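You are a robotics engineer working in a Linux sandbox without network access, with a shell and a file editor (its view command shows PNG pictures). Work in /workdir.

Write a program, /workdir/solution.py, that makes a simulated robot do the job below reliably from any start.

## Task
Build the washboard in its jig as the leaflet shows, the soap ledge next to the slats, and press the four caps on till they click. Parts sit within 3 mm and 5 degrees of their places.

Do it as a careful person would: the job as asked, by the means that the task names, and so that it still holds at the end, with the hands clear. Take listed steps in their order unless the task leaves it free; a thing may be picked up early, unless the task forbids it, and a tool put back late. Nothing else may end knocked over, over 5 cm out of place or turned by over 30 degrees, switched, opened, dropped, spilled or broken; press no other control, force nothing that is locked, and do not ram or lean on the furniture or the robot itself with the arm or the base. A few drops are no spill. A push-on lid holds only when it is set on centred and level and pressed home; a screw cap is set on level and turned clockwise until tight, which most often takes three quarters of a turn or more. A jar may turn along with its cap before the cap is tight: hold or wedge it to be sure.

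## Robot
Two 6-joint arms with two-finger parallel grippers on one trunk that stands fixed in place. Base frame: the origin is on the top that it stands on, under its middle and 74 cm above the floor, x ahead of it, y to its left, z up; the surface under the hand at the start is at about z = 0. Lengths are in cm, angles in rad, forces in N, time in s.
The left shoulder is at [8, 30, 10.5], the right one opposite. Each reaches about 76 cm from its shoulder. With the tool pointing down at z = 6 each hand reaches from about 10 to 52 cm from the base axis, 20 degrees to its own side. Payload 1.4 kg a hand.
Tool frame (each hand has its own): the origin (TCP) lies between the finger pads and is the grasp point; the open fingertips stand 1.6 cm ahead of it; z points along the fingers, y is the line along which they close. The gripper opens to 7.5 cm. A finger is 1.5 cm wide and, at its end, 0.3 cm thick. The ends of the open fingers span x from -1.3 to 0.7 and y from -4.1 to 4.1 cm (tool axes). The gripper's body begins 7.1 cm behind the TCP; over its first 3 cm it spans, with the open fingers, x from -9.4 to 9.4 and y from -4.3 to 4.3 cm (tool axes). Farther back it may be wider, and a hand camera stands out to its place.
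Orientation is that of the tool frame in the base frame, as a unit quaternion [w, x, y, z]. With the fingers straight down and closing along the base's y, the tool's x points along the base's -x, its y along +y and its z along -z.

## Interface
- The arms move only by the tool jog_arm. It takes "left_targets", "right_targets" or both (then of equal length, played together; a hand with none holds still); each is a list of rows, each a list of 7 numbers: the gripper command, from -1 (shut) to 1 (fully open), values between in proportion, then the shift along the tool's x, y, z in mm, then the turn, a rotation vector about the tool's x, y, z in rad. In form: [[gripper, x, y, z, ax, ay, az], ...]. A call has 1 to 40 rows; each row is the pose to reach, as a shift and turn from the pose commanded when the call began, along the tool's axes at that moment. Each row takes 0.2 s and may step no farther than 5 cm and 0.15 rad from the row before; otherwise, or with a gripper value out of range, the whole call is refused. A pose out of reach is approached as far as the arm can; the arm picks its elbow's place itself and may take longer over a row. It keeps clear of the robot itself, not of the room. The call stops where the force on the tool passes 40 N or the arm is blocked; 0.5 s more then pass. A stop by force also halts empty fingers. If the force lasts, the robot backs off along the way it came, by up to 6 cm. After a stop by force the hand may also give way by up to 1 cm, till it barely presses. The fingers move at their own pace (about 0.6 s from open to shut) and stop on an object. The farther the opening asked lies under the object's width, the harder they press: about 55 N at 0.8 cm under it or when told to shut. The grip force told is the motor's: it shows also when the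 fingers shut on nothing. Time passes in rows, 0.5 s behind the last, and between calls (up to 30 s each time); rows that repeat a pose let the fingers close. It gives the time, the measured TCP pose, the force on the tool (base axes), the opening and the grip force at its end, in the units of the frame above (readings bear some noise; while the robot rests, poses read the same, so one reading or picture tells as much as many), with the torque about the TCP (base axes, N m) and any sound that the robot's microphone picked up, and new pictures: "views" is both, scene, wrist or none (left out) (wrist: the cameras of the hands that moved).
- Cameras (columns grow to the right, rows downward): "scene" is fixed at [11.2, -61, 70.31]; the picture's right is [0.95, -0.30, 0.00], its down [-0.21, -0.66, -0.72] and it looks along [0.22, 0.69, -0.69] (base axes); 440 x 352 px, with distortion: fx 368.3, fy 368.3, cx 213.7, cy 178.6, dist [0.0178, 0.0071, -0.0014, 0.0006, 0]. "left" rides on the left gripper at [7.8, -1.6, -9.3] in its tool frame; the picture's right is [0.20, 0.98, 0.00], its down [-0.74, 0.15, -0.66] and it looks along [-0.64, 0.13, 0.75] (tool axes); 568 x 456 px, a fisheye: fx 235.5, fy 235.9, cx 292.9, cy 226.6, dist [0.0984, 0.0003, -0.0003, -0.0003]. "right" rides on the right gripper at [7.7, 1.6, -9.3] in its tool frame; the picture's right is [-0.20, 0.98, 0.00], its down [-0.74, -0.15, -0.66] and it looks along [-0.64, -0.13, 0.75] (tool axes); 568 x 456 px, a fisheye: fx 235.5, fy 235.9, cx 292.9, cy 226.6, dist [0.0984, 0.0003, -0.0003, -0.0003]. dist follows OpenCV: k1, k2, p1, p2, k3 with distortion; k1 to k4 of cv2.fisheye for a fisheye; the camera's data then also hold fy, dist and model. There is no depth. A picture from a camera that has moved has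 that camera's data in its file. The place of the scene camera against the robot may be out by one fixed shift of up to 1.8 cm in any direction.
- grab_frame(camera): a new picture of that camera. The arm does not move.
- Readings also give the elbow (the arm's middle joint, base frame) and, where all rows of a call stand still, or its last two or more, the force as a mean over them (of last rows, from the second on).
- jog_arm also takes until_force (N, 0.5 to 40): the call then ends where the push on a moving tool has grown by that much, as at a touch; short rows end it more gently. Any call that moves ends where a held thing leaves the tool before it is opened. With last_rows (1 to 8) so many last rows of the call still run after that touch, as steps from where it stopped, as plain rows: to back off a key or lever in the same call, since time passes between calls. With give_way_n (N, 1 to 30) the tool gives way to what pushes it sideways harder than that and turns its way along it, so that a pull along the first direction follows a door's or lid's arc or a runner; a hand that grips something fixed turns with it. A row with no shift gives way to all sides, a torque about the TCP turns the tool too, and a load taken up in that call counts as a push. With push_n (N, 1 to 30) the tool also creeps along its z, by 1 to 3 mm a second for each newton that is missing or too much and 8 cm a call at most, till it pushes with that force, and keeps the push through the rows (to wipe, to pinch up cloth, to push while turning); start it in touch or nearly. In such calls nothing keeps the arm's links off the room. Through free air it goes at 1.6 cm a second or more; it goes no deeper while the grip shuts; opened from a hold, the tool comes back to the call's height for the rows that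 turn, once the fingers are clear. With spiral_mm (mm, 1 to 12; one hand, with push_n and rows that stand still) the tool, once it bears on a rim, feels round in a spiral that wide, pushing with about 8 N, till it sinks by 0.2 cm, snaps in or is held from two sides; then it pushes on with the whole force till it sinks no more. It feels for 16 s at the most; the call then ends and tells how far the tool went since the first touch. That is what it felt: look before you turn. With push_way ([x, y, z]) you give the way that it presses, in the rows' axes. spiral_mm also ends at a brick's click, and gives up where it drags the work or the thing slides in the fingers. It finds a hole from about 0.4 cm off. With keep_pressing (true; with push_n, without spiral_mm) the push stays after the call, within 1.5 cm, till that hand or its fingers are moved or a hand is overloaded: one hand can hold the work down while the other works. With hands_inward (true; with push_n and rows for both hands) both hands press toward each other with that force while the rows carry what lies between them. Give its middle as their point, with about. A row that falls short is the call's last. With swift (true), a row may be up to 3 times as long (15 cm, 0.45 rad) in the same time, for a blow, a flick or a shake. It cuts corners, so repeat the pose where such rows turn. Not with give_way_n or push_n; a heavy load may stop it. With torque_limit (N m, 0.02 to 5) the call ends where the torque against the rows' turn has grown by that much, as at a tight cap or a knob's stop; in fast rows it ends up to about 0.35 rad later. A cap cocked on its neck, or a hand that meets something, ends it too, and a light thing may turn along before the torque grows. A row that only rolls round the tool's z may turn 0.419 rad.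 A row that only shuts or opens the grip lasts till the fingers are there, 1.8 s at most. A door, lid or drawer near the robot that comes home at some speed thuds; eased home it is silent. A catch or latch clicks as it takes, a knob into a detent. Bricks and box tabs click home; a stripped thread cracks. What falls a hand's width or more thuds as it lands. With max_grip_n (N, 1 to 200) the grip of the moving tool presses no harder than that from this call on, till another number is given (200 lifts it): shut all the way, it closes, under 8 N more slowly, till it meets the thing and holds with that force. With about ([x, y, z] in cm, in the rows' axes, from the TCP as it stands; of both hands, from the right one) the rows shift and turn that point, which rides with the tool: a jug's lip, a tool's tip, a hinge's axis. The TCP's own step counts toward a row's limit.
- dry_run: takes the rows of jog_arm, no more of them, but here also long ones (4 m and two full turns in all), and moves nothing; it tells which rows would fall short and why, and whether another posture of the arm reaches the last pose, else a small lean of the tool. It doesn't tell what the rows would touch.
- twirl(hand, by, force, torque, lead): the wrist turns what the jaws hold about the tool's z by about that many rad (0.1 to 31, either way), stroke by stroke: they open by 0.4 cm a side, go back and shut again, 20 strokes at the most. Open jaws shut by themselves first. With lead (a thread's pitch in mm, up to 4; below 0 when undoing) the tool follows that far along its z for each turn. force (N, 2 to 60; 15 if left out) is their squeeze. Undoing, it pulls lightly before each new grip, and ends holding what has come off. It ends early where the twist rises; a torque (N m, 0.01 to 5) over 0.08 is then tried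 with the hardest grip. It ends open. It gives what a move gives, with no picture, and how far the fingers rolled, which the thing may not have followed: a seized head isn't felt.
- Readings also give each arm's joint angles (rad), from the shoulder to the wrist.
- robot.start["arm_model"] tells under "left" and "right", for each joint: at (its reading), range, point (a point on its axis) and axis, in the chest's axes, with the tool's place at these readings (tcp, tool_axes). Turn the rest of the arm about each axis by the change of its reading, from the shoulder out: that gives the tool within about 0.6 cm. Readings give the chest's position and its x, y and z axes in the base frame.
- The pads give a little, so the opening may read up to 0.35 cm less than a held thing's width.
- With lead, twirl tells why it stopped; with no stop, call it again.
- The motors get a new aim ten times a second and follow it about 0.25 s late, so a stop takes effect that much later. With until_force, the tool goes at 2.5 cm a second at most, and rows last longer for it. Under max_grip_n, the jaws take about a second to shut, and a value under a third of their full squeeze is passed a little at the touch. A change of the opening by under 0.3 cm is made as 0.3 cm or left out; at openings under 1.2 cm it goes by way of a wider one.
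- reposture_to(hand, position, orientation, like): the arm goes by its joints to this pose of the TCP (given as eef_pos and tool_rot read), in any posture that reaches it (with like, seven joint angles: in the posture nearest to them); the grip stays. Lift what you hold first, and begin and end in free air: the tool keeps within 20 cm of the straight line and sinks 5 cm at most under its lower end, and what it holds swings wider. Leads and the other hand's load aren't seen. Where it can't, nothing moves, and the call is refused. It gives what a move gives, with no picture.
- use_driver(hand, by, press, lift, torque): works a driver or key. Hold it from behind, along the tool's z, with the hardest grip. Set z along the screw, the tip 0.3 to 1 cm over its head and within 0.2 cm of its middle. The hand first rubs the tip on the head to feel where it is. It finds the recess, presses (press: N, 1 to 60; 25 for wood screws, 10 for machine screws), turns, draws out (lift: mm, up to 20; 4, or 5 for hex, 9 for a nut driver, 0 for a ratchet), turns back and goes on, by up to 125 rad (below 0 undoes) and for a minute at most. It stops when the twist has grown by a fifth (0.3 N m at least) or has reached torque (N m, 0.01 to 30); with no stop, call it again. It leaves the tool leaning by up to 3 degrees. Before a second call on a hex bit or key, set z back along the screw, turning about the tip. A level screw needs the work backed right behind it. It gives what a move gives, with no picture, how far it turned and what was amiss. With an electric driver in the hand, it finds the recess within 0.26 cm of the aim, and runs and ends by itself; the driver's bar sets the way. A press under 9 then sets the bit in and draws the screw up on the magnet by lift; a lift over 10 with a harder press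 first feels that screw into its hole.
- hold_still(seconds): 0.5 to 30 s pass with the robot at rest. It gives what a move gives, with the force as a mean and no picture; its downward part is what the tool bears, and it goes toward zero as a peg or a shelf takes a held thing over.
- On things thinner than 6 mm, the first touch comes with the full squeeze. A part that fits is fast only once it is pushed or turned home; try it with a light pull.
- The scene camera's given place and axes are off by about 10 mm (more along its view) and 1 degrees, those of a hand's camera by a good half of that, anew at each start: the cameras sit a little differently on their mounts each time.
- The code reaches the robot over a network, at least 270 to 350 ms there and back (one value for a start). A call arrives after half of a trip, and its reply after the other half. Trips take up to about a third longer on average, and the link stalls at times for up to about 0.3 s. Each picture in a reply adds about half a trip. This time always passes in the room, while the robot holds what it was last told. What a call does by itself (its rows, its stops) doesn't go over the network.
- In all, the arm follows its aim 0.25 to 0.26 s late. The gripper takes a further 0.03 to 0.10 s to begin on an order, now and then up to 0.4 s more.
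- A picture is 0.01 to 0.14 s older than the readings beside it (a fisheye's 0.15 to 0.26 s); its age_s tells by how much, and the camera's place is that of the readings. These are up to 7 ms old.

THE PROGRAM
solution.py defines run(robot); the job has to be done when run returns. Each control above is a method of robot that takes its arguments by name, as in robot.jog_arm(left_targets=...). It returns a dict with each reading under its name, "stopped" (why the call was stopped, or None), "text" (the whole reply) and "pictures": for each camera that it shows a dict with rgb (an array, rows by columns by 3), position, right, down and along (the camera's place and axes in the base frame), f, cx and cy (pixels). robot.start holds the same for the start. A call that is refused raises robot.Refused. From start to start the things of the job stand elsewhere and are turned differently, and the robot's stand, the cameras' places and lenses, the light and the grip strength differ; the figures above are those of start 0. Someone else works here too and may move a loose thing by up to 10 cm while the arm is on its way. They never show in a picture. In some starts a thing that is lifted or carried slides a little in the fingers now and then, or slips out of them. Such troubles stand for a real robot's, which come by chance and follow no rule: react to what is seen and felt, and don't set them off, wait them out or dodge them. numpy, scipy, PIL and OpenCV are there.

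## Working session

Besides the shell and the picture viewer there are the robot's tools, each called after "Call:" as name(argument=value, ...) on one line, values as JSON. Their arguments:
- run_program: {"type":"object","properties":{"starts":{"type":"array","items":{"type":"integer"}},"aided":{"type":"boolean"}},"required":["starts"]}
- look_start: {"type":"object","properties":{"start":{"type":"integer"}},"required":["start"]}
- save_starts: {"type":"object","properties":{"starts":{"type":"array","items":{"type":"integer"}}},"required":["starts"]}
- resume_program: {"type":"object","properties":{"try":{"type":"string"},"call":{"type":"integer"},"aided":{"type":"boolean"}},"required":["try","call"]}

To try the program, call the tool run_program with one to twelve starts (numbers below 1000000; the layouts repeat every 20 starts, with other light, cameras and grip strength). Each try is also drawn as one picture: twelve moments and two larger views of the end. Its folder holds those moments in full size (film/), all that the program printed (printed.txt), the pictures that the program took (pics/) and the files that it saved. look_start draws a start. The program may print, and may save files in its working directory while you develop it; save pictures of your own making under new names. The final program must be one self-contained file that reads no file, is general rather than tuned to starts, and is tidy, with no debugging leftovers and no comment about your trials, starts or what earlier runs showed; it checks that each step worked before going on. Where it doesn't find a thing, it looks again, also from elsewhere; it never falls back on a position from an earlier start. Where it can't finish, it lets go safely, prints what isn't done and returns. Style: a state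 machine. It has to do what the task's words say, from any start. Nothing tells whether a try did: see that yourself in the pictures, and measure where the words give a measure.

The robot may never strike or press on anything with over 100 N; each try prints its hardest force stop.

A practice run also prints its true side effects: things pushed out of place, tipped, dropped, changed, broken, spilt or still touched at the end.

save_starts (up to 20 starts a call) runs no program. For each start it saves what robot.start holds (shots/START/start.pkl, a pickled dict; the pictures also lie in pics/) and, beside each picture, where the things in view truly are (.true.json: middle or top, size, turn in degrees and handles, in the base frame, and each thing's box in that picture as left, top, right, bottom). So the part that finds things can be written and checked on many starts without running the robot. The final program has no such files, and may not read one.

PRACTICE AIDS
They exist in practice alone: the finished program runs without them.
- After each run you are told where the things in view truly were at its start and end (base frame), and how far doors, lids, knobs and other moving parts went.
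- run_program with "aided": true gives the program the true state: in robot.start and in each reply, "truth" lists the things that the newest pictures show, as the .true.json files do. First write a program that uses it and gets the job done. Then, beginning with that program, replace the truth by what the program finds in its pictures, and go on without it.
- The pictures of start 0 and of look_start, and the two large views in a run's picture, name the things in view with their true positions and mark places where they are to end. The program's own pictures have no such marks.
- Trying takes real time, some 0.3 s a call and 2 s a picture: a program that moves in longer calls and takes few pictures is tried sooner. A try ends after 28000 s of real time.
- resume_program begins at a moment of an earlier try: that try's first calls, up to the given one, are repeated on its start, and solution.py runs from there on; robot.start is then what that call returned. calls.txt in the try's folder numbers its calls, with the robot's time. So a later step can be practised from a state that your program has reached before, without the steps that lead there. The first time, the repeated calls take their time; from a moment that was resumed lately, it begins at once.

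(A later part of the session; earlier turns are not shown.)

```bash
cd /workdir && ls && wc -l src/*.py && cat build.sh && cat x0.py && cat sm.sh && cat lg.sh
```

```text
__pycache__
a1.py
a2.py
a3.py
a4.py
ba.py
ba0.pkl
ba1.pkl
ba2.pkl
ba2.py
ba3.py
ba3_1.5.pkl
ba3_2.0.pkl
ba4.py
bag.pkl
bag.py
build.sh
crop.py
dev.py
devlib.py
devtail.py
dv.py
e1.py
e2.py
e3.py
e4.py
ed.py
geo.py
kin.py
kk.py
kk2.py
lg.sh
lw.py
mk.sh
mont.py
ov.py
pf.py
pics
pr.py
runs
set1.pkl
shots
sm.sh
solution.py
src
src_v1
st.py
start0
t1.py
t10.py
t11.py
t12.py
t2.py
t3.py
t4.py
t5.py
t6.py
t7.py
t8.py
t9.py
v
viewlib.py
vis.py
wb.py
x0.py
x1.py
x2.py
x3.py
z1.py
z2.py
z3.py
zo.py
  245 src/p1.py
  193 src/p2.py
   72 src/p3.py
  164 src/p4.py
  444 src/p5.py
  207 src/p6.py
  365 src/p7.py
 1690 total
#!/bin/bash
# wb.py: the program as a module; solution.py: the program itself, or the given dev script
cd /workdir; cat src/p[0-9].py > wb.py; cat ${1:-wb.py} > solution.py
import sys;sys.path.insert(0,'/workdir')
from dev import *
def run(robot): drive(robot,Builder)
#!/bin/bash
# short summary of runs: sm.sh 014 [pattern]
for d in /workdir/runs/$1*; do echo "#### $(basename $d) $(grep -c '^reach' $d/dev.txt) reaches, $(tail -3 $d/dev.txt | grep -o 'finish.*\|give_up.*' | head -1)"; grep -h "TROUBLE\|LOSE\|RECONS\|relay\| tip at\|Error\|File " $d/dev.txt | sed 's/; the commanded pose is now the measured one//' | cut -c1-${W:-140} | uniq -c | sed 's/^ *//; s/   */ /g' | head -${2:-14}; done
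#!/bin/bash
# lg.sh RUN from to : the looks and events between two call numbers
awk -v a=$2 -v b=$3 '/^[a-z_]+ [0-9]+/{n=$2; st=$1; next} /^   look/{n=$2; $1=substr(st,1,5)} n>=a&&n<=b{print}' /workdir/runs/$1/dev.txt | sed 's/; the commanded pose is now the measured one//; s/  */ /g; s/\[ /[/g; s/ \]/]/g; s/\([^0-9]\)0\.\([0-9]\)/\1.\2/g; s/ jig n/ j/' | cut -c1-${W:-130}
```

```bash
cd /workdir && cat src/p1.py src/p2.py
```

```text
"""Builds the washboard in its jig, guided by the hand cameras.

Every part has a solid model. The models' edges are matched to each picture, and a Kalman filter keeps
the places of the parts together with the errors of the arms' readings. A state machine takes the parts
in the leaflet's order: find, grip, carry, seat, let go, check.

Lengths are in cm and angles in rad. A pose is a 4 x 4 matrix. A twist is a shift and a rotation vector
in a pose's own axes. The x axis of a long part runs along it, and its origin is on its underside.
"""
import functools
import itertools
from types import SimpleNamespace

import cv2
import numpy as np
from scipy.fft import irfft2, rfft2
from scipy.ndimage import gaussian_filter1d
from scipy.optimize import linprog
from scipy.spatial import ConvexHull
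from scipy.spatial.transform import Rotation

DEG = np.pi / 180


# ---------------------------------------------------------------- poses

def step(twist):
    """The pose, or stack of poses, that a twist leads to."""
    twist = np.asarray(twist, float)
    out = np.zeros(twist.shape[:-1] + (4, 4))
    turns = Rotation.from_rotvec(twist[..., 3:].reshape(-1, 3).copy()).as_matrix()
    out[..., :3, :3] = turns.reshape(twist.shape[:-1] + (3, 3))
    out[..., :3, 3] = twist[..., :3]
    out[..., 3, 3] = 1
    return out


def pose(x=0., y=0., z=0., roll=0., pitch=0., yaw=0.):
    """The pose of a shift and a rotation vector; arrays give a stack of poses."""
    return step(np.stack(np.broadcast_arrays(x, y, z, roll, pitch, yaw), -1))


def framed(position, rotation):
    return step(np.r_[position, rotation.as_rotvec()])


def inv(frame):
    return np.linalg.inv(frame)


def diff(first, second):
    """The twist that leads from the first pose to the second."""
    between = inv(first) @ second
    turns = Rotation.from_matrix(between[..., :3, :3].reshape(-1, 3, 3)).as_rotvec()
    return np.concatenate([between[..., :3, 3], turns.reshape(between.shape[:-2] + (3,))], -1)


def apply(frame, points):
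    return np.asarray(points, float) @ frame[..., :3, :3].swapaxes(-1, -2) + frame[..., None, :3, 3]


def adjoint(frame):
    """The matrix that takes a twist from the frame's own axes to those it is given in."""
    turn = frame[:3, :3]
    return np.block([[turn, np.cross(frame[:3, 3], turn.T).T], [np.zeros((3, 3)), turn]])


def heading(frame):
    """The angle of the frame about the vertical, told by its y axis."""
    return np.arctan2(-frame[..., 0, 1], frame[..., 1, 1])


def wrap(angle):
    return (angle + np.pi) % (2 * np.pi) - np.pi


def level_axes(frame):
    """The matrix that takes a twist to the frame's own axes from level ones of the same heading."""
    return adjoint(inv(frame) @ pose(*frame[:3, 3], yaw=heading(frame)))


def raised(frame, height):
    return pose(z=height) @ frame


def grid(*values):
    """All combinations of the values, one array for each argument."""
    return [column.ravel() for column in np.meshgrid(*values, indexing='ij')]


DOWN = pose(pitch=np.pi)
HALF_TURN = pose(yaw=np.pi)


# ---------------------------------------------------------------- solid models

PAINTS = dict(table=(150, 136, 104), wood=(150, 131, 96), blue=(46, 67, 88), teal=(66, 126, 121),
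              mint=(70, 140, 134), plate=(82, 66, 60), yellow=(172, 149, 46), brass=(150, 118, 36),
              white=(195, 196, 188), black=(42, 44, 44), hole=(8, 16, 16))
PAINT = {name: number for number, name in enumerate(PAINTS)}


def tone(rgb):
    return np.log(np.maximum(rgb, 0) + 12)


COLOURS = np.array(list(PAINTS.values()), float)
TONES = tone(COLOURS)


def box(xs, ys, zs):
    return np.array(list(itertools.product(xs, ys, zs)), float)


def both(size):
    return -size, size


def lathe(x, y, profile, sides=12):
    """A round piece about the vertical through (x, y), from (radius, height) pairs."""
    angle = np.arange(sides) * 2 * np.pi / sides
    rim = np.c_[np.cos(angle), np.sin(angle), np.zeros(sides)] * 2 / (1 + np.cos(np.pi / sides))
    return np.vstack([rim * radius + (x, y, z) for radius, z in profile])


def bar(xs, ys, zs, radius):
    """A box whose upright and upper edges are rounded."""
    points = []
    for (x, sx), (y, sy) in itertools.product(zip(xs, (-1, 1)), zip(ys, (-1, 1))):
        core = np.array([x - sx * radius, y - sy * radius, zs[1] - radius])
        for around, up in zip(*grid(np.linspace(0, np.pi / 2, 4), np.linspace(0, np.pi / 2, 4))):
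            way = np.array([sx * np.cos(around) * np.cos(up), sy * np.sin(around) * np.cos(up), np.sin(up)])
            points.append(core + radius * way)
            if up == 0:
                points.append([*points[-1][:2], zs[0]])
    return np.unique(np.round(points, 9), axis=0)


class Shape:
    """Convex pieces, each given as (corners, paint, weight of its edges), with points along their edges."""

    def __init__(self, pieces):
        self.pieces, rows = [], []
        for corners, paint, weight in pieces:
            hull = ConvexHull(corners)
            _, first, face = np.unique(hull.equations.round(5) + 0., axis=0, return_index=True, return_inverse=True)
            planes = hull.equations[first]
            self.pieces.append((planes, PAINT[paint], corners.min(0), corners.max(0)))
            for (a, m), b in np.ndenumerate(hull.neighbors):
                if face[a] < face[b]:
                    start, end = corners[np.delete(hull.simplices[a], m)]
                    length = np.linalg.norm(end - start)
                    count = max(1, round(length / 0.12))
                    same = np.r_[(end - start) / length, planes[face[a], :3], planes[face[b], :3],
                                 length / count, weight]
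                    rows.append(np.c_[np.linspace(start, end, 2 * count + 1)[1::2], np.tile(same, (count, 1))])
        rows = np.vstack(rows)
        self.points, self.tangent, self.normal_a, self.normal_b = np.split(rows[:, :12], 4, axis=1)
        self.length, self.weight = rows[:, 12], rows[:, 13]
        self.sharp = (self.normal_a * self.normal_b).sum(1) < 0.75
        self.low = np.min([piece[2] for piece in self.pieces], 0)
        self.high = np.max([piece[3] for piece in self.pieces], 0)
        self.outline = self.points[np.unique((self.points / 0.6).round(), axis=0, return_index=True)[1]]

    def distance(self, points, limit):
        """About how far the points, in the shape's axes, lie outside it, up to the limit."""
        out = np.full(len(points), float(limit))
        near = np.flatnonzero(((points > self.low - limit) & (points < self.high + limit)).all(1))
        for planes, _, low, high in self.pieces:
            close = near[((points[near] > low - limit) & (points[near] < high + limit)).all(1)]
            out[close] = np.minimum(out[close], (points[close] @ planes[:, :3].T + planes[:, 3]).max(1))
        return out


STILE_Y = 7.3
STUD_X = (-10.4, 12.8)
SLAT_X = (4.3, 1.3, -1.7, -4.7, -7.7)
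NAME_X = 8.75
PLATE_TOP, NOTCH_FLOOR, STILE_TOP, STRIP_TOP, STUD_TOP = 1.8, 2.6, 3.4, 4.3, 5.1
KEEL = 5.9
CAP_RADIUS, CAP_HALF = 0.9, 0.75


def build_shapes():
    jig = [(box(both(15.25), both(10.47), (0, 1.7)), 'plate', 1)]
    for end, y in itertools.product((-1, 1), both(STILE_Y)):
        jig.append((box((end * 14.07, end * 14.8), (y - 1.98, y + 1.98), (1.7, 2.55)), 'yellow', 1))
        jig += [(box((end * 11.64, end * 14.07), (y + side * 1.26, y + side * 1.98), (1.7, 2.55)), 'yellow', 1)
                for side in (-1, 1)]
    blocks = [(-14, -9.06), (11.52, 14)] + [(x + 1.345, x + 1.655) for x in SLAT_X]
    stile = [(box(both(14), both(1.2), (0, 0.63)), 'wood', 1)]
    stile += [(box(xs, both(1.2), (0.63, 1.48)), 'wood', 1) for xs in blocks]
    for x in STUD_X:
        stile.append((lathe(x, 0, [(0.385, 1.48), (0.385, 2.3), (0.26, 2.42)]), 'brass', 1))
        stile.append((lathe(x, 0, [(0.26, 2.42), (0.26, 3.13), (0.16, 3.25)]), 'brass', 1))
    strip = [(box(both(12.8), both(1.2), (0, 0.85)), 'teal', 1)]
    strip += [(lathe(x, 0, [(0.45, 0.848), (0.45, 0.852)], 16), 'hole', 1) for x in both(11.6)]
    slat = [(box(both(8.5), both(1.3), (0, 0.71)), 'wood', 1),
            (bar(both(5.94), both(0.59), (0.71, 2.09), 0.46), 'wood', 0.5),
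            (box(both(KEEL), both(1), (-0.5, 0)), 'wood', 0)]
    name = [(box(both(8.5), both(2.7), (0, 0.71)), 'wood', 1),
            (bar(both(5.93), (-2.53, -1.45), (0.71, 2.05), 0.36), 'wood', 0.5),
            (box(both(KEEL), both(2.4), (-0.5, 0)), 'wood', 0),
            (box(both(5.89), (-1.06, 2.55), (0.71, 0.714)), 'mint', 1)]
    dome = [(CAP_RADIUS, -CAP_HALF), (CAP_RADIUS, 0.45), (0.63, 0.603), (0.315, 0.713)]
    cap = [(lathe(0, 0, dome, 20), 'white', 1), (lathe(0, 0, [(0.3, -0.752), (0.3, -0.748)]), 'black', 1)]
    stile_board = [(box(both(15), both(10.5), (0, 0.63)), 'blue', 1)]
    stile_board += [(box((x - 0.48, x + 0.48), both(10), (0.63, 1.48)), 'wood', 0.4) for x in both(9.03)]
    slat_board = [(box(both(15), both(12), (0, 0.65)), 'blue', 1)]
    slat_board += [(box((-14.3, 15.05), (y - 0.47, y + 0.47), (0.65, 1.5)), 'wood', 0.4) for y in (-4.3, 10.3)]
    slat_board += [(lathe(x, -9.8, [(0.18, 0.65), (0.18, 1.1)], 8), 'wood', 0) for x in (-11, -6, -1, 4)]
    pieces = {'jig': jig, 'stile board': stile_board, 'slat board': slat_board, 'stile': stile,
              'name board': name, 'slat': slat, 'strip': strip, 'cap': cap}
    return {kind: Shape(parts) for kind, parts in pieces.items()}


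def finger_shape(side):
    """A finger in the tool's axes, with its pad at y = 0."""
    levels = [box((0.7, far), (side * inner, side * outer), [z]) for z, far, inner, outer in
              ((1.6, -0.51, 0, 0.26), (-1.09, -2.84, 0.07, 0.74), (-4.7, -6.1, 0.31, 2.24), (-6.1, -6.1, 0.31, 2.5))]
    return Shape([(np.vstack(levels[i:i + 2]), 'black', weight) for i, weight in enumerate((1, 1, 0))])


SHAPES = build_shapes()
LEAFLET = Shape([(np.vstack([box((16.3, 50), both(30), [0]), box((34, 50), both(30), [30])]), 'white', 0)])
FINGERS = {side: finger_shape(side) for side in (-1, 1)}
PALM = Shape([(box((-5.5, 1.0), both(4.6), (-9, -5.9)), 'black', 0),
              (box((-5, 0.9), both(6.2), (-6.9, -5.9)), 'black', 0),
              (box(both(3), both(3), (-16, -9)), 'black', 0)])
HAND_BACK = np.c_[tuple(grid(np.linspace(-9.4, 9.4, 13), np.linspace(-4.3, 4.3, 7), [-7.1]))]
FINGER_TIP = 1.6
FULL_OPENING = 7.5


def hand_points(opening):
    """Points on the outside of the hand, in the tool's axes."""
    return np.vstack([FINGERS[side].outline + (0, side * opening / 2, 0) for side in (-1, 1)] + [HAND_BACK])


def clearance(items, frames, points, limit):
    """How far the points, carried by each of the frames, stay from the table and the items, up to the limit."""
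    points = apply(frames, points)
    flat = points.reshape(-1, 3)
    distances = [shape.distance(apply(inv(frame), flat), limit) for shape, frame in items]
    return np.min(distances + [np.minimum(flat[:, 2], limit)], 0).reshape(points.shape[:-1]).min(-1)


# ---------------------------------------------------------------- pictures

CLUTTER = 0.12
SAMPLES_PER_CLUE = 6.
PROFILE_STEP = 0.5
FINE_REACH, WIDE_REACH = 4, 30


class Lens:
    """A fisheye lens."""

    def __init__(self, picture):
        self.focal = np.array([picture['f'], picture['fy']])
        self.centre = np.array([picture['cx'], picture['cy']])
        self.size = np.array(picture['rgb'].shape[1::-1])
        self.terms = np.r_[np.array(picture['dist'], float)[::-1], 1]
        self.angles = np.linspace(0, 1.7, 2000)
        self.radii = self.bend(self.angles)

    def bend(self, angle):
        return angle * np.polyval(self.terms, angle * angle)

    def project(self, points):
        across = np.hypot(points[..., 0], points[..., 1]) + 1e-12
        radius = self.bend(np.arctan2(across, points[..., 2]))
        return points[..., :2] * (radius / across)[..., None] * self.focal + self.centre

    def rays(self, pixels):
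        flat = (pixels - self.centre) / self.focal
        radius = np.hypot(flat[..., 0], flat[..., 1]) + 1e-12
        angle = np.interp(radius, self.radii, self.angles)
        return np.concatenate([flat * (np.sin(angle) / radius)[..., None], np.cos(angle)[..., None]], -1)

    def shows(self, pixels, margin=4):
        inside = ((pixels > margin) & (pixels < self.size - 1 - margin)).all(-1)
        return inside & (np.linalg.norm(pixels - self.centre, axis=-1) < 280 - margin)


def sample(image, pixels):
    columns, rows = (pixels[..., i].astype(np.float32) for i in (0, 1))
    return cv2.remap(image, columns, rows, cv2.INTER_CUBIC, borderMode=cv2.BORDER_REPLICATE)


def paint_odds(tones):
    """For each paint, how likely it is that a tone shows it, in light or shade."""
    miss = tones[..., None, :] - TONES
    light = miss.mean(-1)
    likely = np.exp(-0.5 * (3 * miss.var(-1) / 0.12 ** 2 + (light / np.where(light < 0, 0.5, 0.35)) ** 2))
    return likely / (likely.sum(-1, keepdims=True) + 0.01)


def balanced(rgb):
    """The picture without its colour cast, which is told by the paints that come nearest to its colours."""
    tones, tint = tone(rgb[::8, ::8].reshape(-1, 3).astype(float)), np.zeros(3)
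    for _ in range(5):
        odds = paint_odds(tones - tint)
        tint = (odds.sum(1) @ tones - odds.sum(0) @ TONES) / (odds.sum() + 1)
        tint -= tint.mean()
    return (rgb * np.exp(-tint)).astype(np.float32)


def crosses(origin, reciprocal, low, high):
    """Which rays from the origin pass through the box."""
    a, b = (low - origin) * reciprocal, (high - origin) * reciprocal
    leave = np.maximum(a, b).min(1)
    return (np.minimum(a, b).max(1) <= leave) & (leave > 0)


def cast(rays, items, table):
    """Depth, item number, paint and normal of what each ray from the origin meets. Items are (shape, pose)."""
    up = table[:3, 2]
    depth = np.minimum(table[:3, 3] @ up / np.minimum(rays @ up, -1e-3), 1e4)
    who, paint, normal = np.full(len(rays), -1), np.full(len(rays), PAINT['table']), np.tile(up, (len(rays), 1))
    for number, (shape, frame) in enumerate(items):
        turn = frame[:3, :3]
        origin, ways = -turn.T @ frame[:3, 3], rays @ turn + 1e-12
        near = np.flatnonzero(crosses(origin, 1 / ways, shape.low, shape.high))
        ways, reciprocal = ways[near], 1 / ways[near]
        for planes, colour, low, high in shape.pieces if len(near) else ():
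            close = np.flatnonzero(crosses(origin, reciprocal, low, high))
            slope = ways[close] @ planes[:, :3].T
            meet = -(planes[:, :3] @ origin + planes[:, 3]) / slope
            enter = np.where(slope < 0, meet, -1e9)
            face, enter, leave = enter.argmax(1), enter.max(1), np.where(slope > 0, meet, 1e9).min(1)
            hit = (enter > 0) & (enter < leave) & (enter < depth[near[close]])
            at = near[close[hit]]
            depth[at], who[at], paint[at], normal[at] = enter[hit], number, colour, planes[face[hit], :3] @ turn.T
    return depth, who, paint, normal


def edge_points(lens, shape, frame, spacing):
    """Rows of point, pixel, normal in the picture and weight along the edges that face the camera."""
    towards = inv(frame)[:3, 3] - shape.points
    a, b = (shape.normal_a * towards).sum(1) > 0, (shape.normal_b * towards).sum(1) > 0
    index = np.flatnonzero(((a != b) | (a & b & shape.sharp)) & (shape.weight > 0))
    points = apply(frame, shape.points[index])
    pixels = lens.project(points)
    along = (lens.project(points + 0.01 * shape.tangent[index] @ frame[:3, :3].T) - pixels) / 0.01
    scale = np.linalg.norm(along, axis=1) + 1e-9
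    spaced = np.diff(np.floor(np.cumsum(np.minimum(scale * shape.length[index] / spacing, 1))), prepend=0) > 0
    rows = np.c_[points, pixels, -along[:, 1] / scale, along[:, 0] / scale, shape.weight[index]]
    return rows[spaced & lens.shows(pixels) & (points[:, 2] > 0.5)]


def visible_edges(lens, items, table, wanted, spacing):
    """Samples of the wanted items' edges that the picture should show, with the change of tone across each."""
    found = [edge_points(lens, *items[number], spacing) for number in wanted]
    item, rows = np.repeat(wanted, [len(rows) for rows in found]), np.vstack(found)
    points, pixels, normals = rows[:, :3], rows[:, 3:5], rows[:, 5:7]
    rays = lens.rays(pixels + np.array([-1.6, 1.6, -0.3, 0.3])[:, None, None] * normals)
    depth, who, paint, facing = (values.reshape(4, len(rows), *values.shape[1:])
                                 for values in cast(rays.reshape(-1, 3), items, table))
    distance, spots = np.linalg.norm(points, axis=1), rays * depth[..., None]

    def one_face(a, b):
        level = np.abs(((spots[a] - spots[b]) * facing[a]).sum(1)) < 0.08
        return (paint[a] == paint[b]) & ((facing[a] * facing[b]).sum(1) > 0.8) & level

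    def one_side(a, b):
        close = np.abs(depth[a] - depth[b]) < 0.06 * distance
        return one_face(a, b) | ((who[a] == who[b]) & (paint[a] == paint[b]) & close & (paint[0] != paint[1]))

    keep = (depth[2:] > 0.99 * distance - np.where(who[2:] == item, 0.3, 0.05)).all(0)
    keep &= ~one_face(0, 1) & ~one_face(2, 3) & one_side(0, 2) & one_side(1, 3)
    behind = depth[:2] > 1.01 * distance + 0.25
    upward = np.clip(facing[:2] @ table[:3, 2], -0.3, 1)
    light = (0.42 + 0.58 * upward) * np.where(behind, 0.5 + 0.32 * upward[::-1], 1)
    tones = tone(COLOURS[paint[:2]] * light[..., None])
    change = tones[1] - tones[0]
    weight = rows[:, 7] * np.clip(np.linalg.norm(change, axis=1) / 0.5, 0.3, 1)
    doubt = np.where(((who[:2] < 0) & (depth[:2] > distance + 5)).any(0), 3., 1.)
    slope = np.stack([((lens.project(points + nudge) - pixels) * normals).sum(1) / 1e-3
                      for nudge in np.eye(3) * 1e-3], 1)
    return SimpleNamespace(item=item[keep], point=points[keep], pixel=pixels[keep], normal=normals[keep],
                           weight=weight[keep], slope=slope[keep], change=change[keep], doubt=doubt[keep])


def edge_candidates(image, edges, reach):
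    """Where, within reach along each sample's normal, the picture has a fitting edge, and how well it fits."""
    offsets = np.arange(-reach - 3, reach + 3.01, PROFILE_STEP)
    line = edges.pixel[:, None] + offsets[:, None] * edges.normal[:, None]
    tangent = edges.normal[:, None, ::-1] * (1, -1)
    profile = sum(sample(image, line + k * tangent) for k in (-1, 0, 1)) / 3
    steep = np.linalg.norm(gaussian_filter1d(profile, 0.7 / PROFILE_STEP, axis=1, order=1)[:, 6:-6], axis=2)
    tones = tone(gaussian_filter1d(profile, 0.7 / PROFILE_STEP, axis=1))
    change, expected = tones[:, 10:-2] - tones[:, 2:-10], 0.9 * edges.change[:, None]
    miss = (change - expected) / edges.doubt[:, None, None]
    tolerance = 0.05 + 0.5 * expected.std(2) + 0.1 * np.abs(change.mean(2))
    match = np.exp(-0.5 * (miss.var(2) / tolerance ** 2 + (miss.mean(2) / 0.55) ** 2))
    size = (change ** 2).sum(2)
    crest = (steep[:, 1:-1] > steep[:, :-2]) & (steep[:, 1:-1] >= steep[:, 2:])
    quality = np.where(crest, (match * size / (size + 0.04))[:, 1:-1], 0)
    best, row = np.argsort(-quality, 1)[:, :6 if reach > 8 else 3], np.arange(len(quality))[:, None]
    a, b, c = (steep[row, best + k] for k in range(3))
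    fine = np.clip(0.5 * (a - c) / np.minimum(a - 2 * b + c, -1e-9), -1, 1)
    return -reach + PROFILE_STEP * (best + 1 + fine), quality[row, best]


def twist_rows(edges, chosen, frame):
    """How the chosen samples move along their normals with a twist of the frame that carries them."""
    slope, turn = edges.slope[chosen], frame[:3, :3]
    return np.c_[slope @ turn, np.cross(edges.point[chosen] - frame[:3, 3], slope) @ turn]


def anneal(rows, weight, offsets, quality, mean, root, guess, reach):
    """Fits a state to edge candidates, from many beginnings and with an ever narrower kernel.

    The state's prior has the given mean and the covariance root @ root.T; rows @ state are the samples'
    offsets. Returns the new mean and root, and how well each sample is met.
    """
    spread = rows @ root
    size, modes = np.linalg.eigh(spread.T @ spread / len(rows))
    strong = np.flatnonzero(size > 1e-5)[-14 if reach > FINE_REACH else 0:]
    size, modes = np.sqrt(size[strong]), modes[:, strong]
    spread, offsets = spread @ modes, offsets - (rows @ mean)[:, None]
    unit = np.eye(len(size))
    first = np.linalg.solve(spread.T @ spread + unit, spread.T @ (rows @ (guess - mean)))
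    beginnings = np.random.default_rng(0).normal(size=(min(48, int(reach ** 2) // 6), len(size)))
    tries = first + np.r_[np.zeros((1, len(size))), beginnings * np.minimum(1, reach / 5 / size)]
    for width in np.geomspace(0.4 * reach, max(0.7, reach / 14), 8):
        pull = quality * np.exp(-0.5 * ((offsets - (tries @ spread.T)[..., None]) / width) ** 2)
        total = pull.sum(2)
        trust = weight * total / (total + CLUTTER) / (SAMPLES_PER_CLUE * width ** 2)
        aim = (pull * offsets).sum(2) / (total + 1e-12)
        information = (spread.T * trust[:, None]) @ spread + unit
        tries = np.linalg.solve(information, ((trust * aim) @ spread)[..., None])[..., 0]
    total = (quality * np.exp(-0.5 * ((offsets - (tries @ spread.T)[..., None]) / width) ** 2)).sum(2)
    best = np.argmax(np.log1p(total / CLUTTER) @ weight / SAMPLES_PER_CLUE - 0.5 * (tries ** 2).sum(1))
    shrink = np.linalg.cholesky(np.linalg.inv(information[best])) - unit
    return (mean + root @ (modes @ tries[best]), root + root @ modes @ shrink @ modes.T,
            total[best] / (total[best] + CLUTTER))
```

```bash
cd /workdir && cat src/p3.py src/p4.py
```

```text
# ---------------------------------------------------------------- the arms' kinematics

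JOINTS = [0, 1, 3, 4, 5, 6]
LEAST_ELBOW_BEND, JOINT_MARGIN = 0.4, 0.06
WOBBLE = np.r_[[0.15] * 3, [0.006] * 3]
ARM_ERRORS = np.r_[[0.01] * 6, [0.3] * 3, [0.008] * 3, [0.008] * 4, [0.3] * 3, [0.04] * 3, WOBBLE]


class Chain:
    """Forward and inverse kinematics of one arm, for stacks of joint angles or poses."""

    def __init__(self, model, chest):
        self.home, self.limits = np.array(model['at'])[JOINTS], np.array(model['range'])[JOINTS]
        self.limits[2, 0] = LEAST_ELBOW_BEND
        self.points, axes = np.array(model['point'])[JOINTS] + chest, np.array(model['axis'])[JOINTS]
        self.axes = axes / np.linalg.norm(axes, axis=1)[:, None]
        self.tool = framed(np.array(model['tcp']) + chest, Rotation.from_matrix(np.array(model['tool_axes']).T))
        self.roll_sense = np.sign(self.axes[5] @ self.tool[:3, 2])
        self.screws = np.zeros((6, 4, 4))
        self.screws[:, :3, :3] = np.cross(np.eye(3), self.axes[:, None])
        self.screws[:, :3, 3] = np.cross(self.points, self.axes)

    def forward(self, angles):
        """The tool's poses, their Jacobians in the tool's axes, and a point on each joint's axis."""
        frame, axes, points = np.tile(np.eye(4), (len(angles), 1, 1)), [], []
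        for screw, axis, point, angle in zip(self.screws, self.axes, self.points, (angles - self.home).T):
            axes.append(frame[:, :3, :3] @ axis)
            points.append(frame[:, :3, :3] @ point + frame[:, :3, 3])
            angle = angle[:, None, None]
            frame = frame @ (np.eye(4) + np.sin(angle) * screw + (1 - np.cos(angle)) * (screw @ screw))
        frame, axes, points = frame @ self.tool, np.stack(axes, 1), np.stack(points, 1)
        columns = [np.cross(axes, frame[:, None, :3, 3] - points) @ frame[:, :3, :3], axes @ frame[:, :3, :3]]
        return frame, np.concatenate(columns, 2).swapaxes(1, 2), points

    def solve(self, poses):
        """Joint angles for the poses, and how far these stay from their limits (below 0 if out of reach)."""
        poses = poses.reshape(-1, 4, 4)
        home_wrist = inv(self.tool) @ np.r_[self.points[5], 1]
        wrist = (poses @ home_wrist)[:, :2] - self.points[0, :2]
        bearing = np.arctan2(wrist[:, 1], wrist[:, 0])
        angles = np.tile([0, 0.5, 1.2, 1.2, np.pi / 2, 0], (len(poses), 1))
        angles[:, 0] = bearing * self.axes[0, 2]
        angles[:, 5] = wrap(bearing - heading(poses)) * self.roll_sense
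        scale = np.r_[1, 1, 1, 20, 20, 20]
        busy, miss = np.arange(len(poses)), np.zeros(len(poses))
        for _ in range(14):
            frame, jacobian, _ = self.forward(angles[busy])
            error, jacobian = diff(frame, poses[busy]) * scale, jacobian * scale[:, None]
            miss[busy] = np.abs(error).max(1)
            back = jacobian.swapaxes(1, 2)
            change = np.linalg.solve(back @ jacobian + 0.1 * np.eye(6), back @ error[..., None])[..., 0]
            angles[busy] += change / np.maximum(1, np.abs(change).max(1, keepdims=True) / 0.5)
            busy = busy[miss[busy] > 1e-3]
            if not len(busy):
                break
        angles[:, 5] = wrap(angles[:, 5])
        slack = np.minimum(angles - self.limits[:, 0], self.limits[:, 1] - angles).min(1)
        return angles, np.where(miss < 0.01, slack, -1)

    def nearest(self, poses):
        """Joint angles for the poses, kept off their limits."""
        return np.clip(self.solve(poses)[0], *(self.limits + (JOINT_MARGIN, -JOINT_MARGIN)).T)

    def error_basis(self, frame):
        """How each of the arm's errors twists the tool: joint zeros, mounting, sag, the hand's seat, wobble."""
        _, (jacobian,), (points,) = self.forward(self.solve(frame)[0])
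        tip, axes = frame[:3, 3], frame[:3, :3] @ jacobian[3:]
        loads = ((points[2] + 2 * points[3] + tip) / 4, (2 * points[3] + tip) / 3, (points[3] + tip) / 2, tip)
        sag = [jacobian[:, j] * np.cross(axes[:, j], load - points[j])[2] / 20 for j, load in enumerate(loads, 1)]
        return np.c_[jacobian, adjoint(inv(frame) @ pose(*self.points[0])), np.array(sag).T, np.eye(6), np.eye(6)]


# ---------------------------------------------------------------- moving an arm

ROW_SHIFT, ROW_TURN = 3.0, 0.11
DITHER = np.array([6, 13, 13, 11, 10, 12]) * 1e-3
STIFFNESS = np.array([80, 80, 80, 10, 10, 10]) * 100.
SNAP = 'snap'


class Trouble(Exception):
    """A step did not go as planned."""


def camera_pose(picture):
    return framed(picture['position'], Rotation.from_matrix(np.c_[picture['right'], picture['down'], picture['along']]))


def between(start, end, shares, turn=None):
    """Poses on the straight way between two poses, turning about the vertical by the given angle."""
    turn = wrap(heading(end) - heading(start)) if turn is None else turn
    first, last = np.eye(4), np.eye(4)
    first[:3, :3], last[:3, :3] = start[:3, :3], end[:3, :3]
    rest = diff(first, pose(yaw=-turn) @ last)
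    poses = pose(yaw=shares * turn) @ first @ step(shares[:, None] * rest)
    poses[:, :3, 3] = start[:3, 3] + shares[:, None] * (end - start)[:3, 3]
    return poses


class Arm:
    """One arm: its readings, the pose last commanded, and the estimate of where its hand truly is."""

    def __init__(self, robot, name, first_slot):
        self.robot, self.name, self.heard, self.load = robot, name, '', None
        self.chain = Chain(robot.start['arm_model'][name], np.array(robot.start['chest position']))
        self.take(robot.start)
        self.lens = Lens(robot.start['pictures'][name])
        self.eye = self.stated_eye = inv(self.read) @ camera_pose(robot.start['pictures'][name])
        self.command = self.last_look = self.read
        self.lag, self.opening, self.errors = np.eye(4), FULL_OPENING, np.zeros(len(ARM_ERRORS))
        self.error_slot = first_slot + np.arange(len(ARM_ERRORS))
        self.eye_slot = first_slot + len(ARM_ERRORS) + np.arange(6)

    def take(self, reply):
        w, x, y, z = reply[self.name + '_tool_rot']
        self.read = framed(reply[self.name + '_eef_pos'], Rotation.from_quat([x, y, z, w]))
        self.width = reply[self.name + '_width']
        self.heard += reply.get('heard') or ''

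    def memory(self, read):
        """How much of the wobble seen in the last picture still holds at this reading."""
        moved = np.linalg.norm(diff(self.last_look, read) * (1, 1, 1, 20, 20, 20))
        return 1.0 if moved < 0.02 else 0.96 * np.exp(-moved / 30)

    def error(self, read):
        basis = self.chain.error_basis(read)
        basis[:, -6:] *= self.memory(read)
        return step(basis @ self.errors)

    @property
    def tool(self):
        return self.read @ self.error(self.read)

    @property
    def give(self):
        """The twist by which the command must lead the soft arm for each N with which it presses straight down."""
        jacobian = self.chain.forward(self.chain.solve(self.read)[0])[1][0]
        return jacobian / STIFFNESS @ jacobian[:3].T @ -self.read[2, :3]

    def aim(self, tool):
        """The command that brings the tool to the true pose."""
        return tool @ inv(self.error(tool @ inv(self.error(tool)))) @ inv(self.lag)

    def holds(self, kind):
        return -0.45 < self.width - HANDLING[kind].width < 0.25

    def play(self, poses):
        """Commands the poses, one to a row."""
        while len(poses):
            twists = diff(self.command, poses[:40])
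            count = max(1, int(np.cumprod(np.linalg.norm(twists[:, 3:], axis=1) < 1.6).sum()))
            grip = 2 * self.opening / FULL_OPENING - 1
            rows = [[float(grip), *(twist * (10, 10, 10, 1, 1, 1)).tolist()] for twist in twists[:count]]
            reply = self.robot.jog_arm(**{self.name + '_targets': rows})
            self.take(reply)
            if reply['stopped']:
                self.command = self.read @ inv(self.lag)
                raise Trouble(reply['stopped'])
            self.command, poses = poses[count - 1], poses[count:]
            if self.load and not self.holds(self.load.kind):
                raise Trouble('the part has left the fingers')

    def line(self, start, end, pace=1.0):
        """Rows from one pose to another that start and end gently: straight if the arm can, else by its joints."""
        chain, samples = self.chain, np.linspace(0, 1, 21)
        first, last = chain.nearest(np.array([start, end]))
        swing = (last - first)[0] * chain.axes[0, 2] - (last - first)[5] * chain.roll_sense
        turn = swing + wrap(heading(end) - heading(start) - swing)
        straight = chain.solve(between(start, end, samples, turn))[1].min() > JOINT_MARGIN

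        def path(shares):
            if straight:
                return between(start, end, shares, turn)
            return chain.forward(first + shares[:, None] * (last - first))[0]

        poses = path(samples)
        strides = np.linalg.norm(diff(poses[:-1], poses[1:]).reshape(-1, 2, 3), axis=2) / (ROW_SHIFT, ROW_TURN)
        speed = np.convolve(np.ones(int(len(strides) * strides.max() / pace) + 2), np.ones(3))[:-1]
        return path(np.cumsum(speed) / speed.sum())

    def shortfall(self, poses):
        """How far the arm would at worst stay from the poses."""
        poses = np.array(poses)
        return np.linalg.norm((self.chain.forward(self.chain.nearest(poses))[0] - poses)[:, :3, 3], axis=1).max()

    def way(self, stops, pace=1.0):
        """Rows that take the tool through the true poses."""
        aims = [self.command] + [self.aim(stop) for stop in stops]
        if self.shortfall(aims[1:]) > 7:
            raise Trouble('the place is out of reach')
        return np.concatenate([self.line(start, end, pace) for start, end in zip(aims, aims[1:])])

    def shaken(self, poses, strength):
        """The poses with the joints rocked to and fro, which frees them of their friction."""
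        rock = (strength * (-1.) ** np.arange(len(poses)))[:, None] * DITHER
        return poses @ step(rock @ self.chain.forward(self.chain.solve(poses[-1])[0])[1][0].T)

    def move(self, *stops, pace=1.0, settle=False):
        """Moves through free air. With settle, the arm is shaken to rest on the last pose."""
        rows = self.way(stops, pace)
        strength = np.r_[np.linspace(1.1, 0.35, 10 if settle else 0), 0, 0]
        self.play(np.r_[rows, self.shaken(np.tile(rows[-1], (len(strength), 1, 1)), strength)])
        if settle:
            self.lag = self.lag @ step(0.5 * diff(self.command @ self.lag, self.read))

    def grip(self, opening):
        self.opening = opening
        self.play(np.tile(self.command, (3, 1, 1)))

    def picture(self):
        reply = self.robot.grab_frame(camera=self.name)
        picture = reply['pictures'][self.name]
        self.heard += reply.get('heard') or ''
        self.read = camera_pose(picture) @ inv(self.stated_eye)
        return SimpleNamespace(arm=self, image=balanced(picture['rgb']), read=self.read, width=self.width,
                               basis=self.chain.error_basis(self.read))

    def sees(self, tools, points):
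        """Which of the points the camera shows past the open fingers, for each pose of the tool."""
        local = apply(inv(tools @ self.eye), points)
        pixels = self.lens.project(local)
        columns, rows = (np.clip(pixels[..., i] / 4, 0, self.lens.size[i] // 4 - 1).astype(int) for i in (0, 1))
        return self.lens.shows(pixels, 12) & self.free_view[rows, columns]

    def free_view(self):
        rows, columns = np.indices(self.lens.size[::-1] // 4)
        rays = self.lens.rays(4. * np.c_[columns.ravel(), rows.ravel()])
        hand = [(shape, inv(self.eye) @ frame) for shape, frame in hand_items(FULL_OPENING)]
        return (cast(rays, hand, pose(z=-1e3))[1] < 0).reshape(rows.shape)


def hand_items(width):
    return [(FINGERS[side], pose(y=side * width / 2)) for side in (-1, 1)] + [(PALM, np.eye(4))]
```

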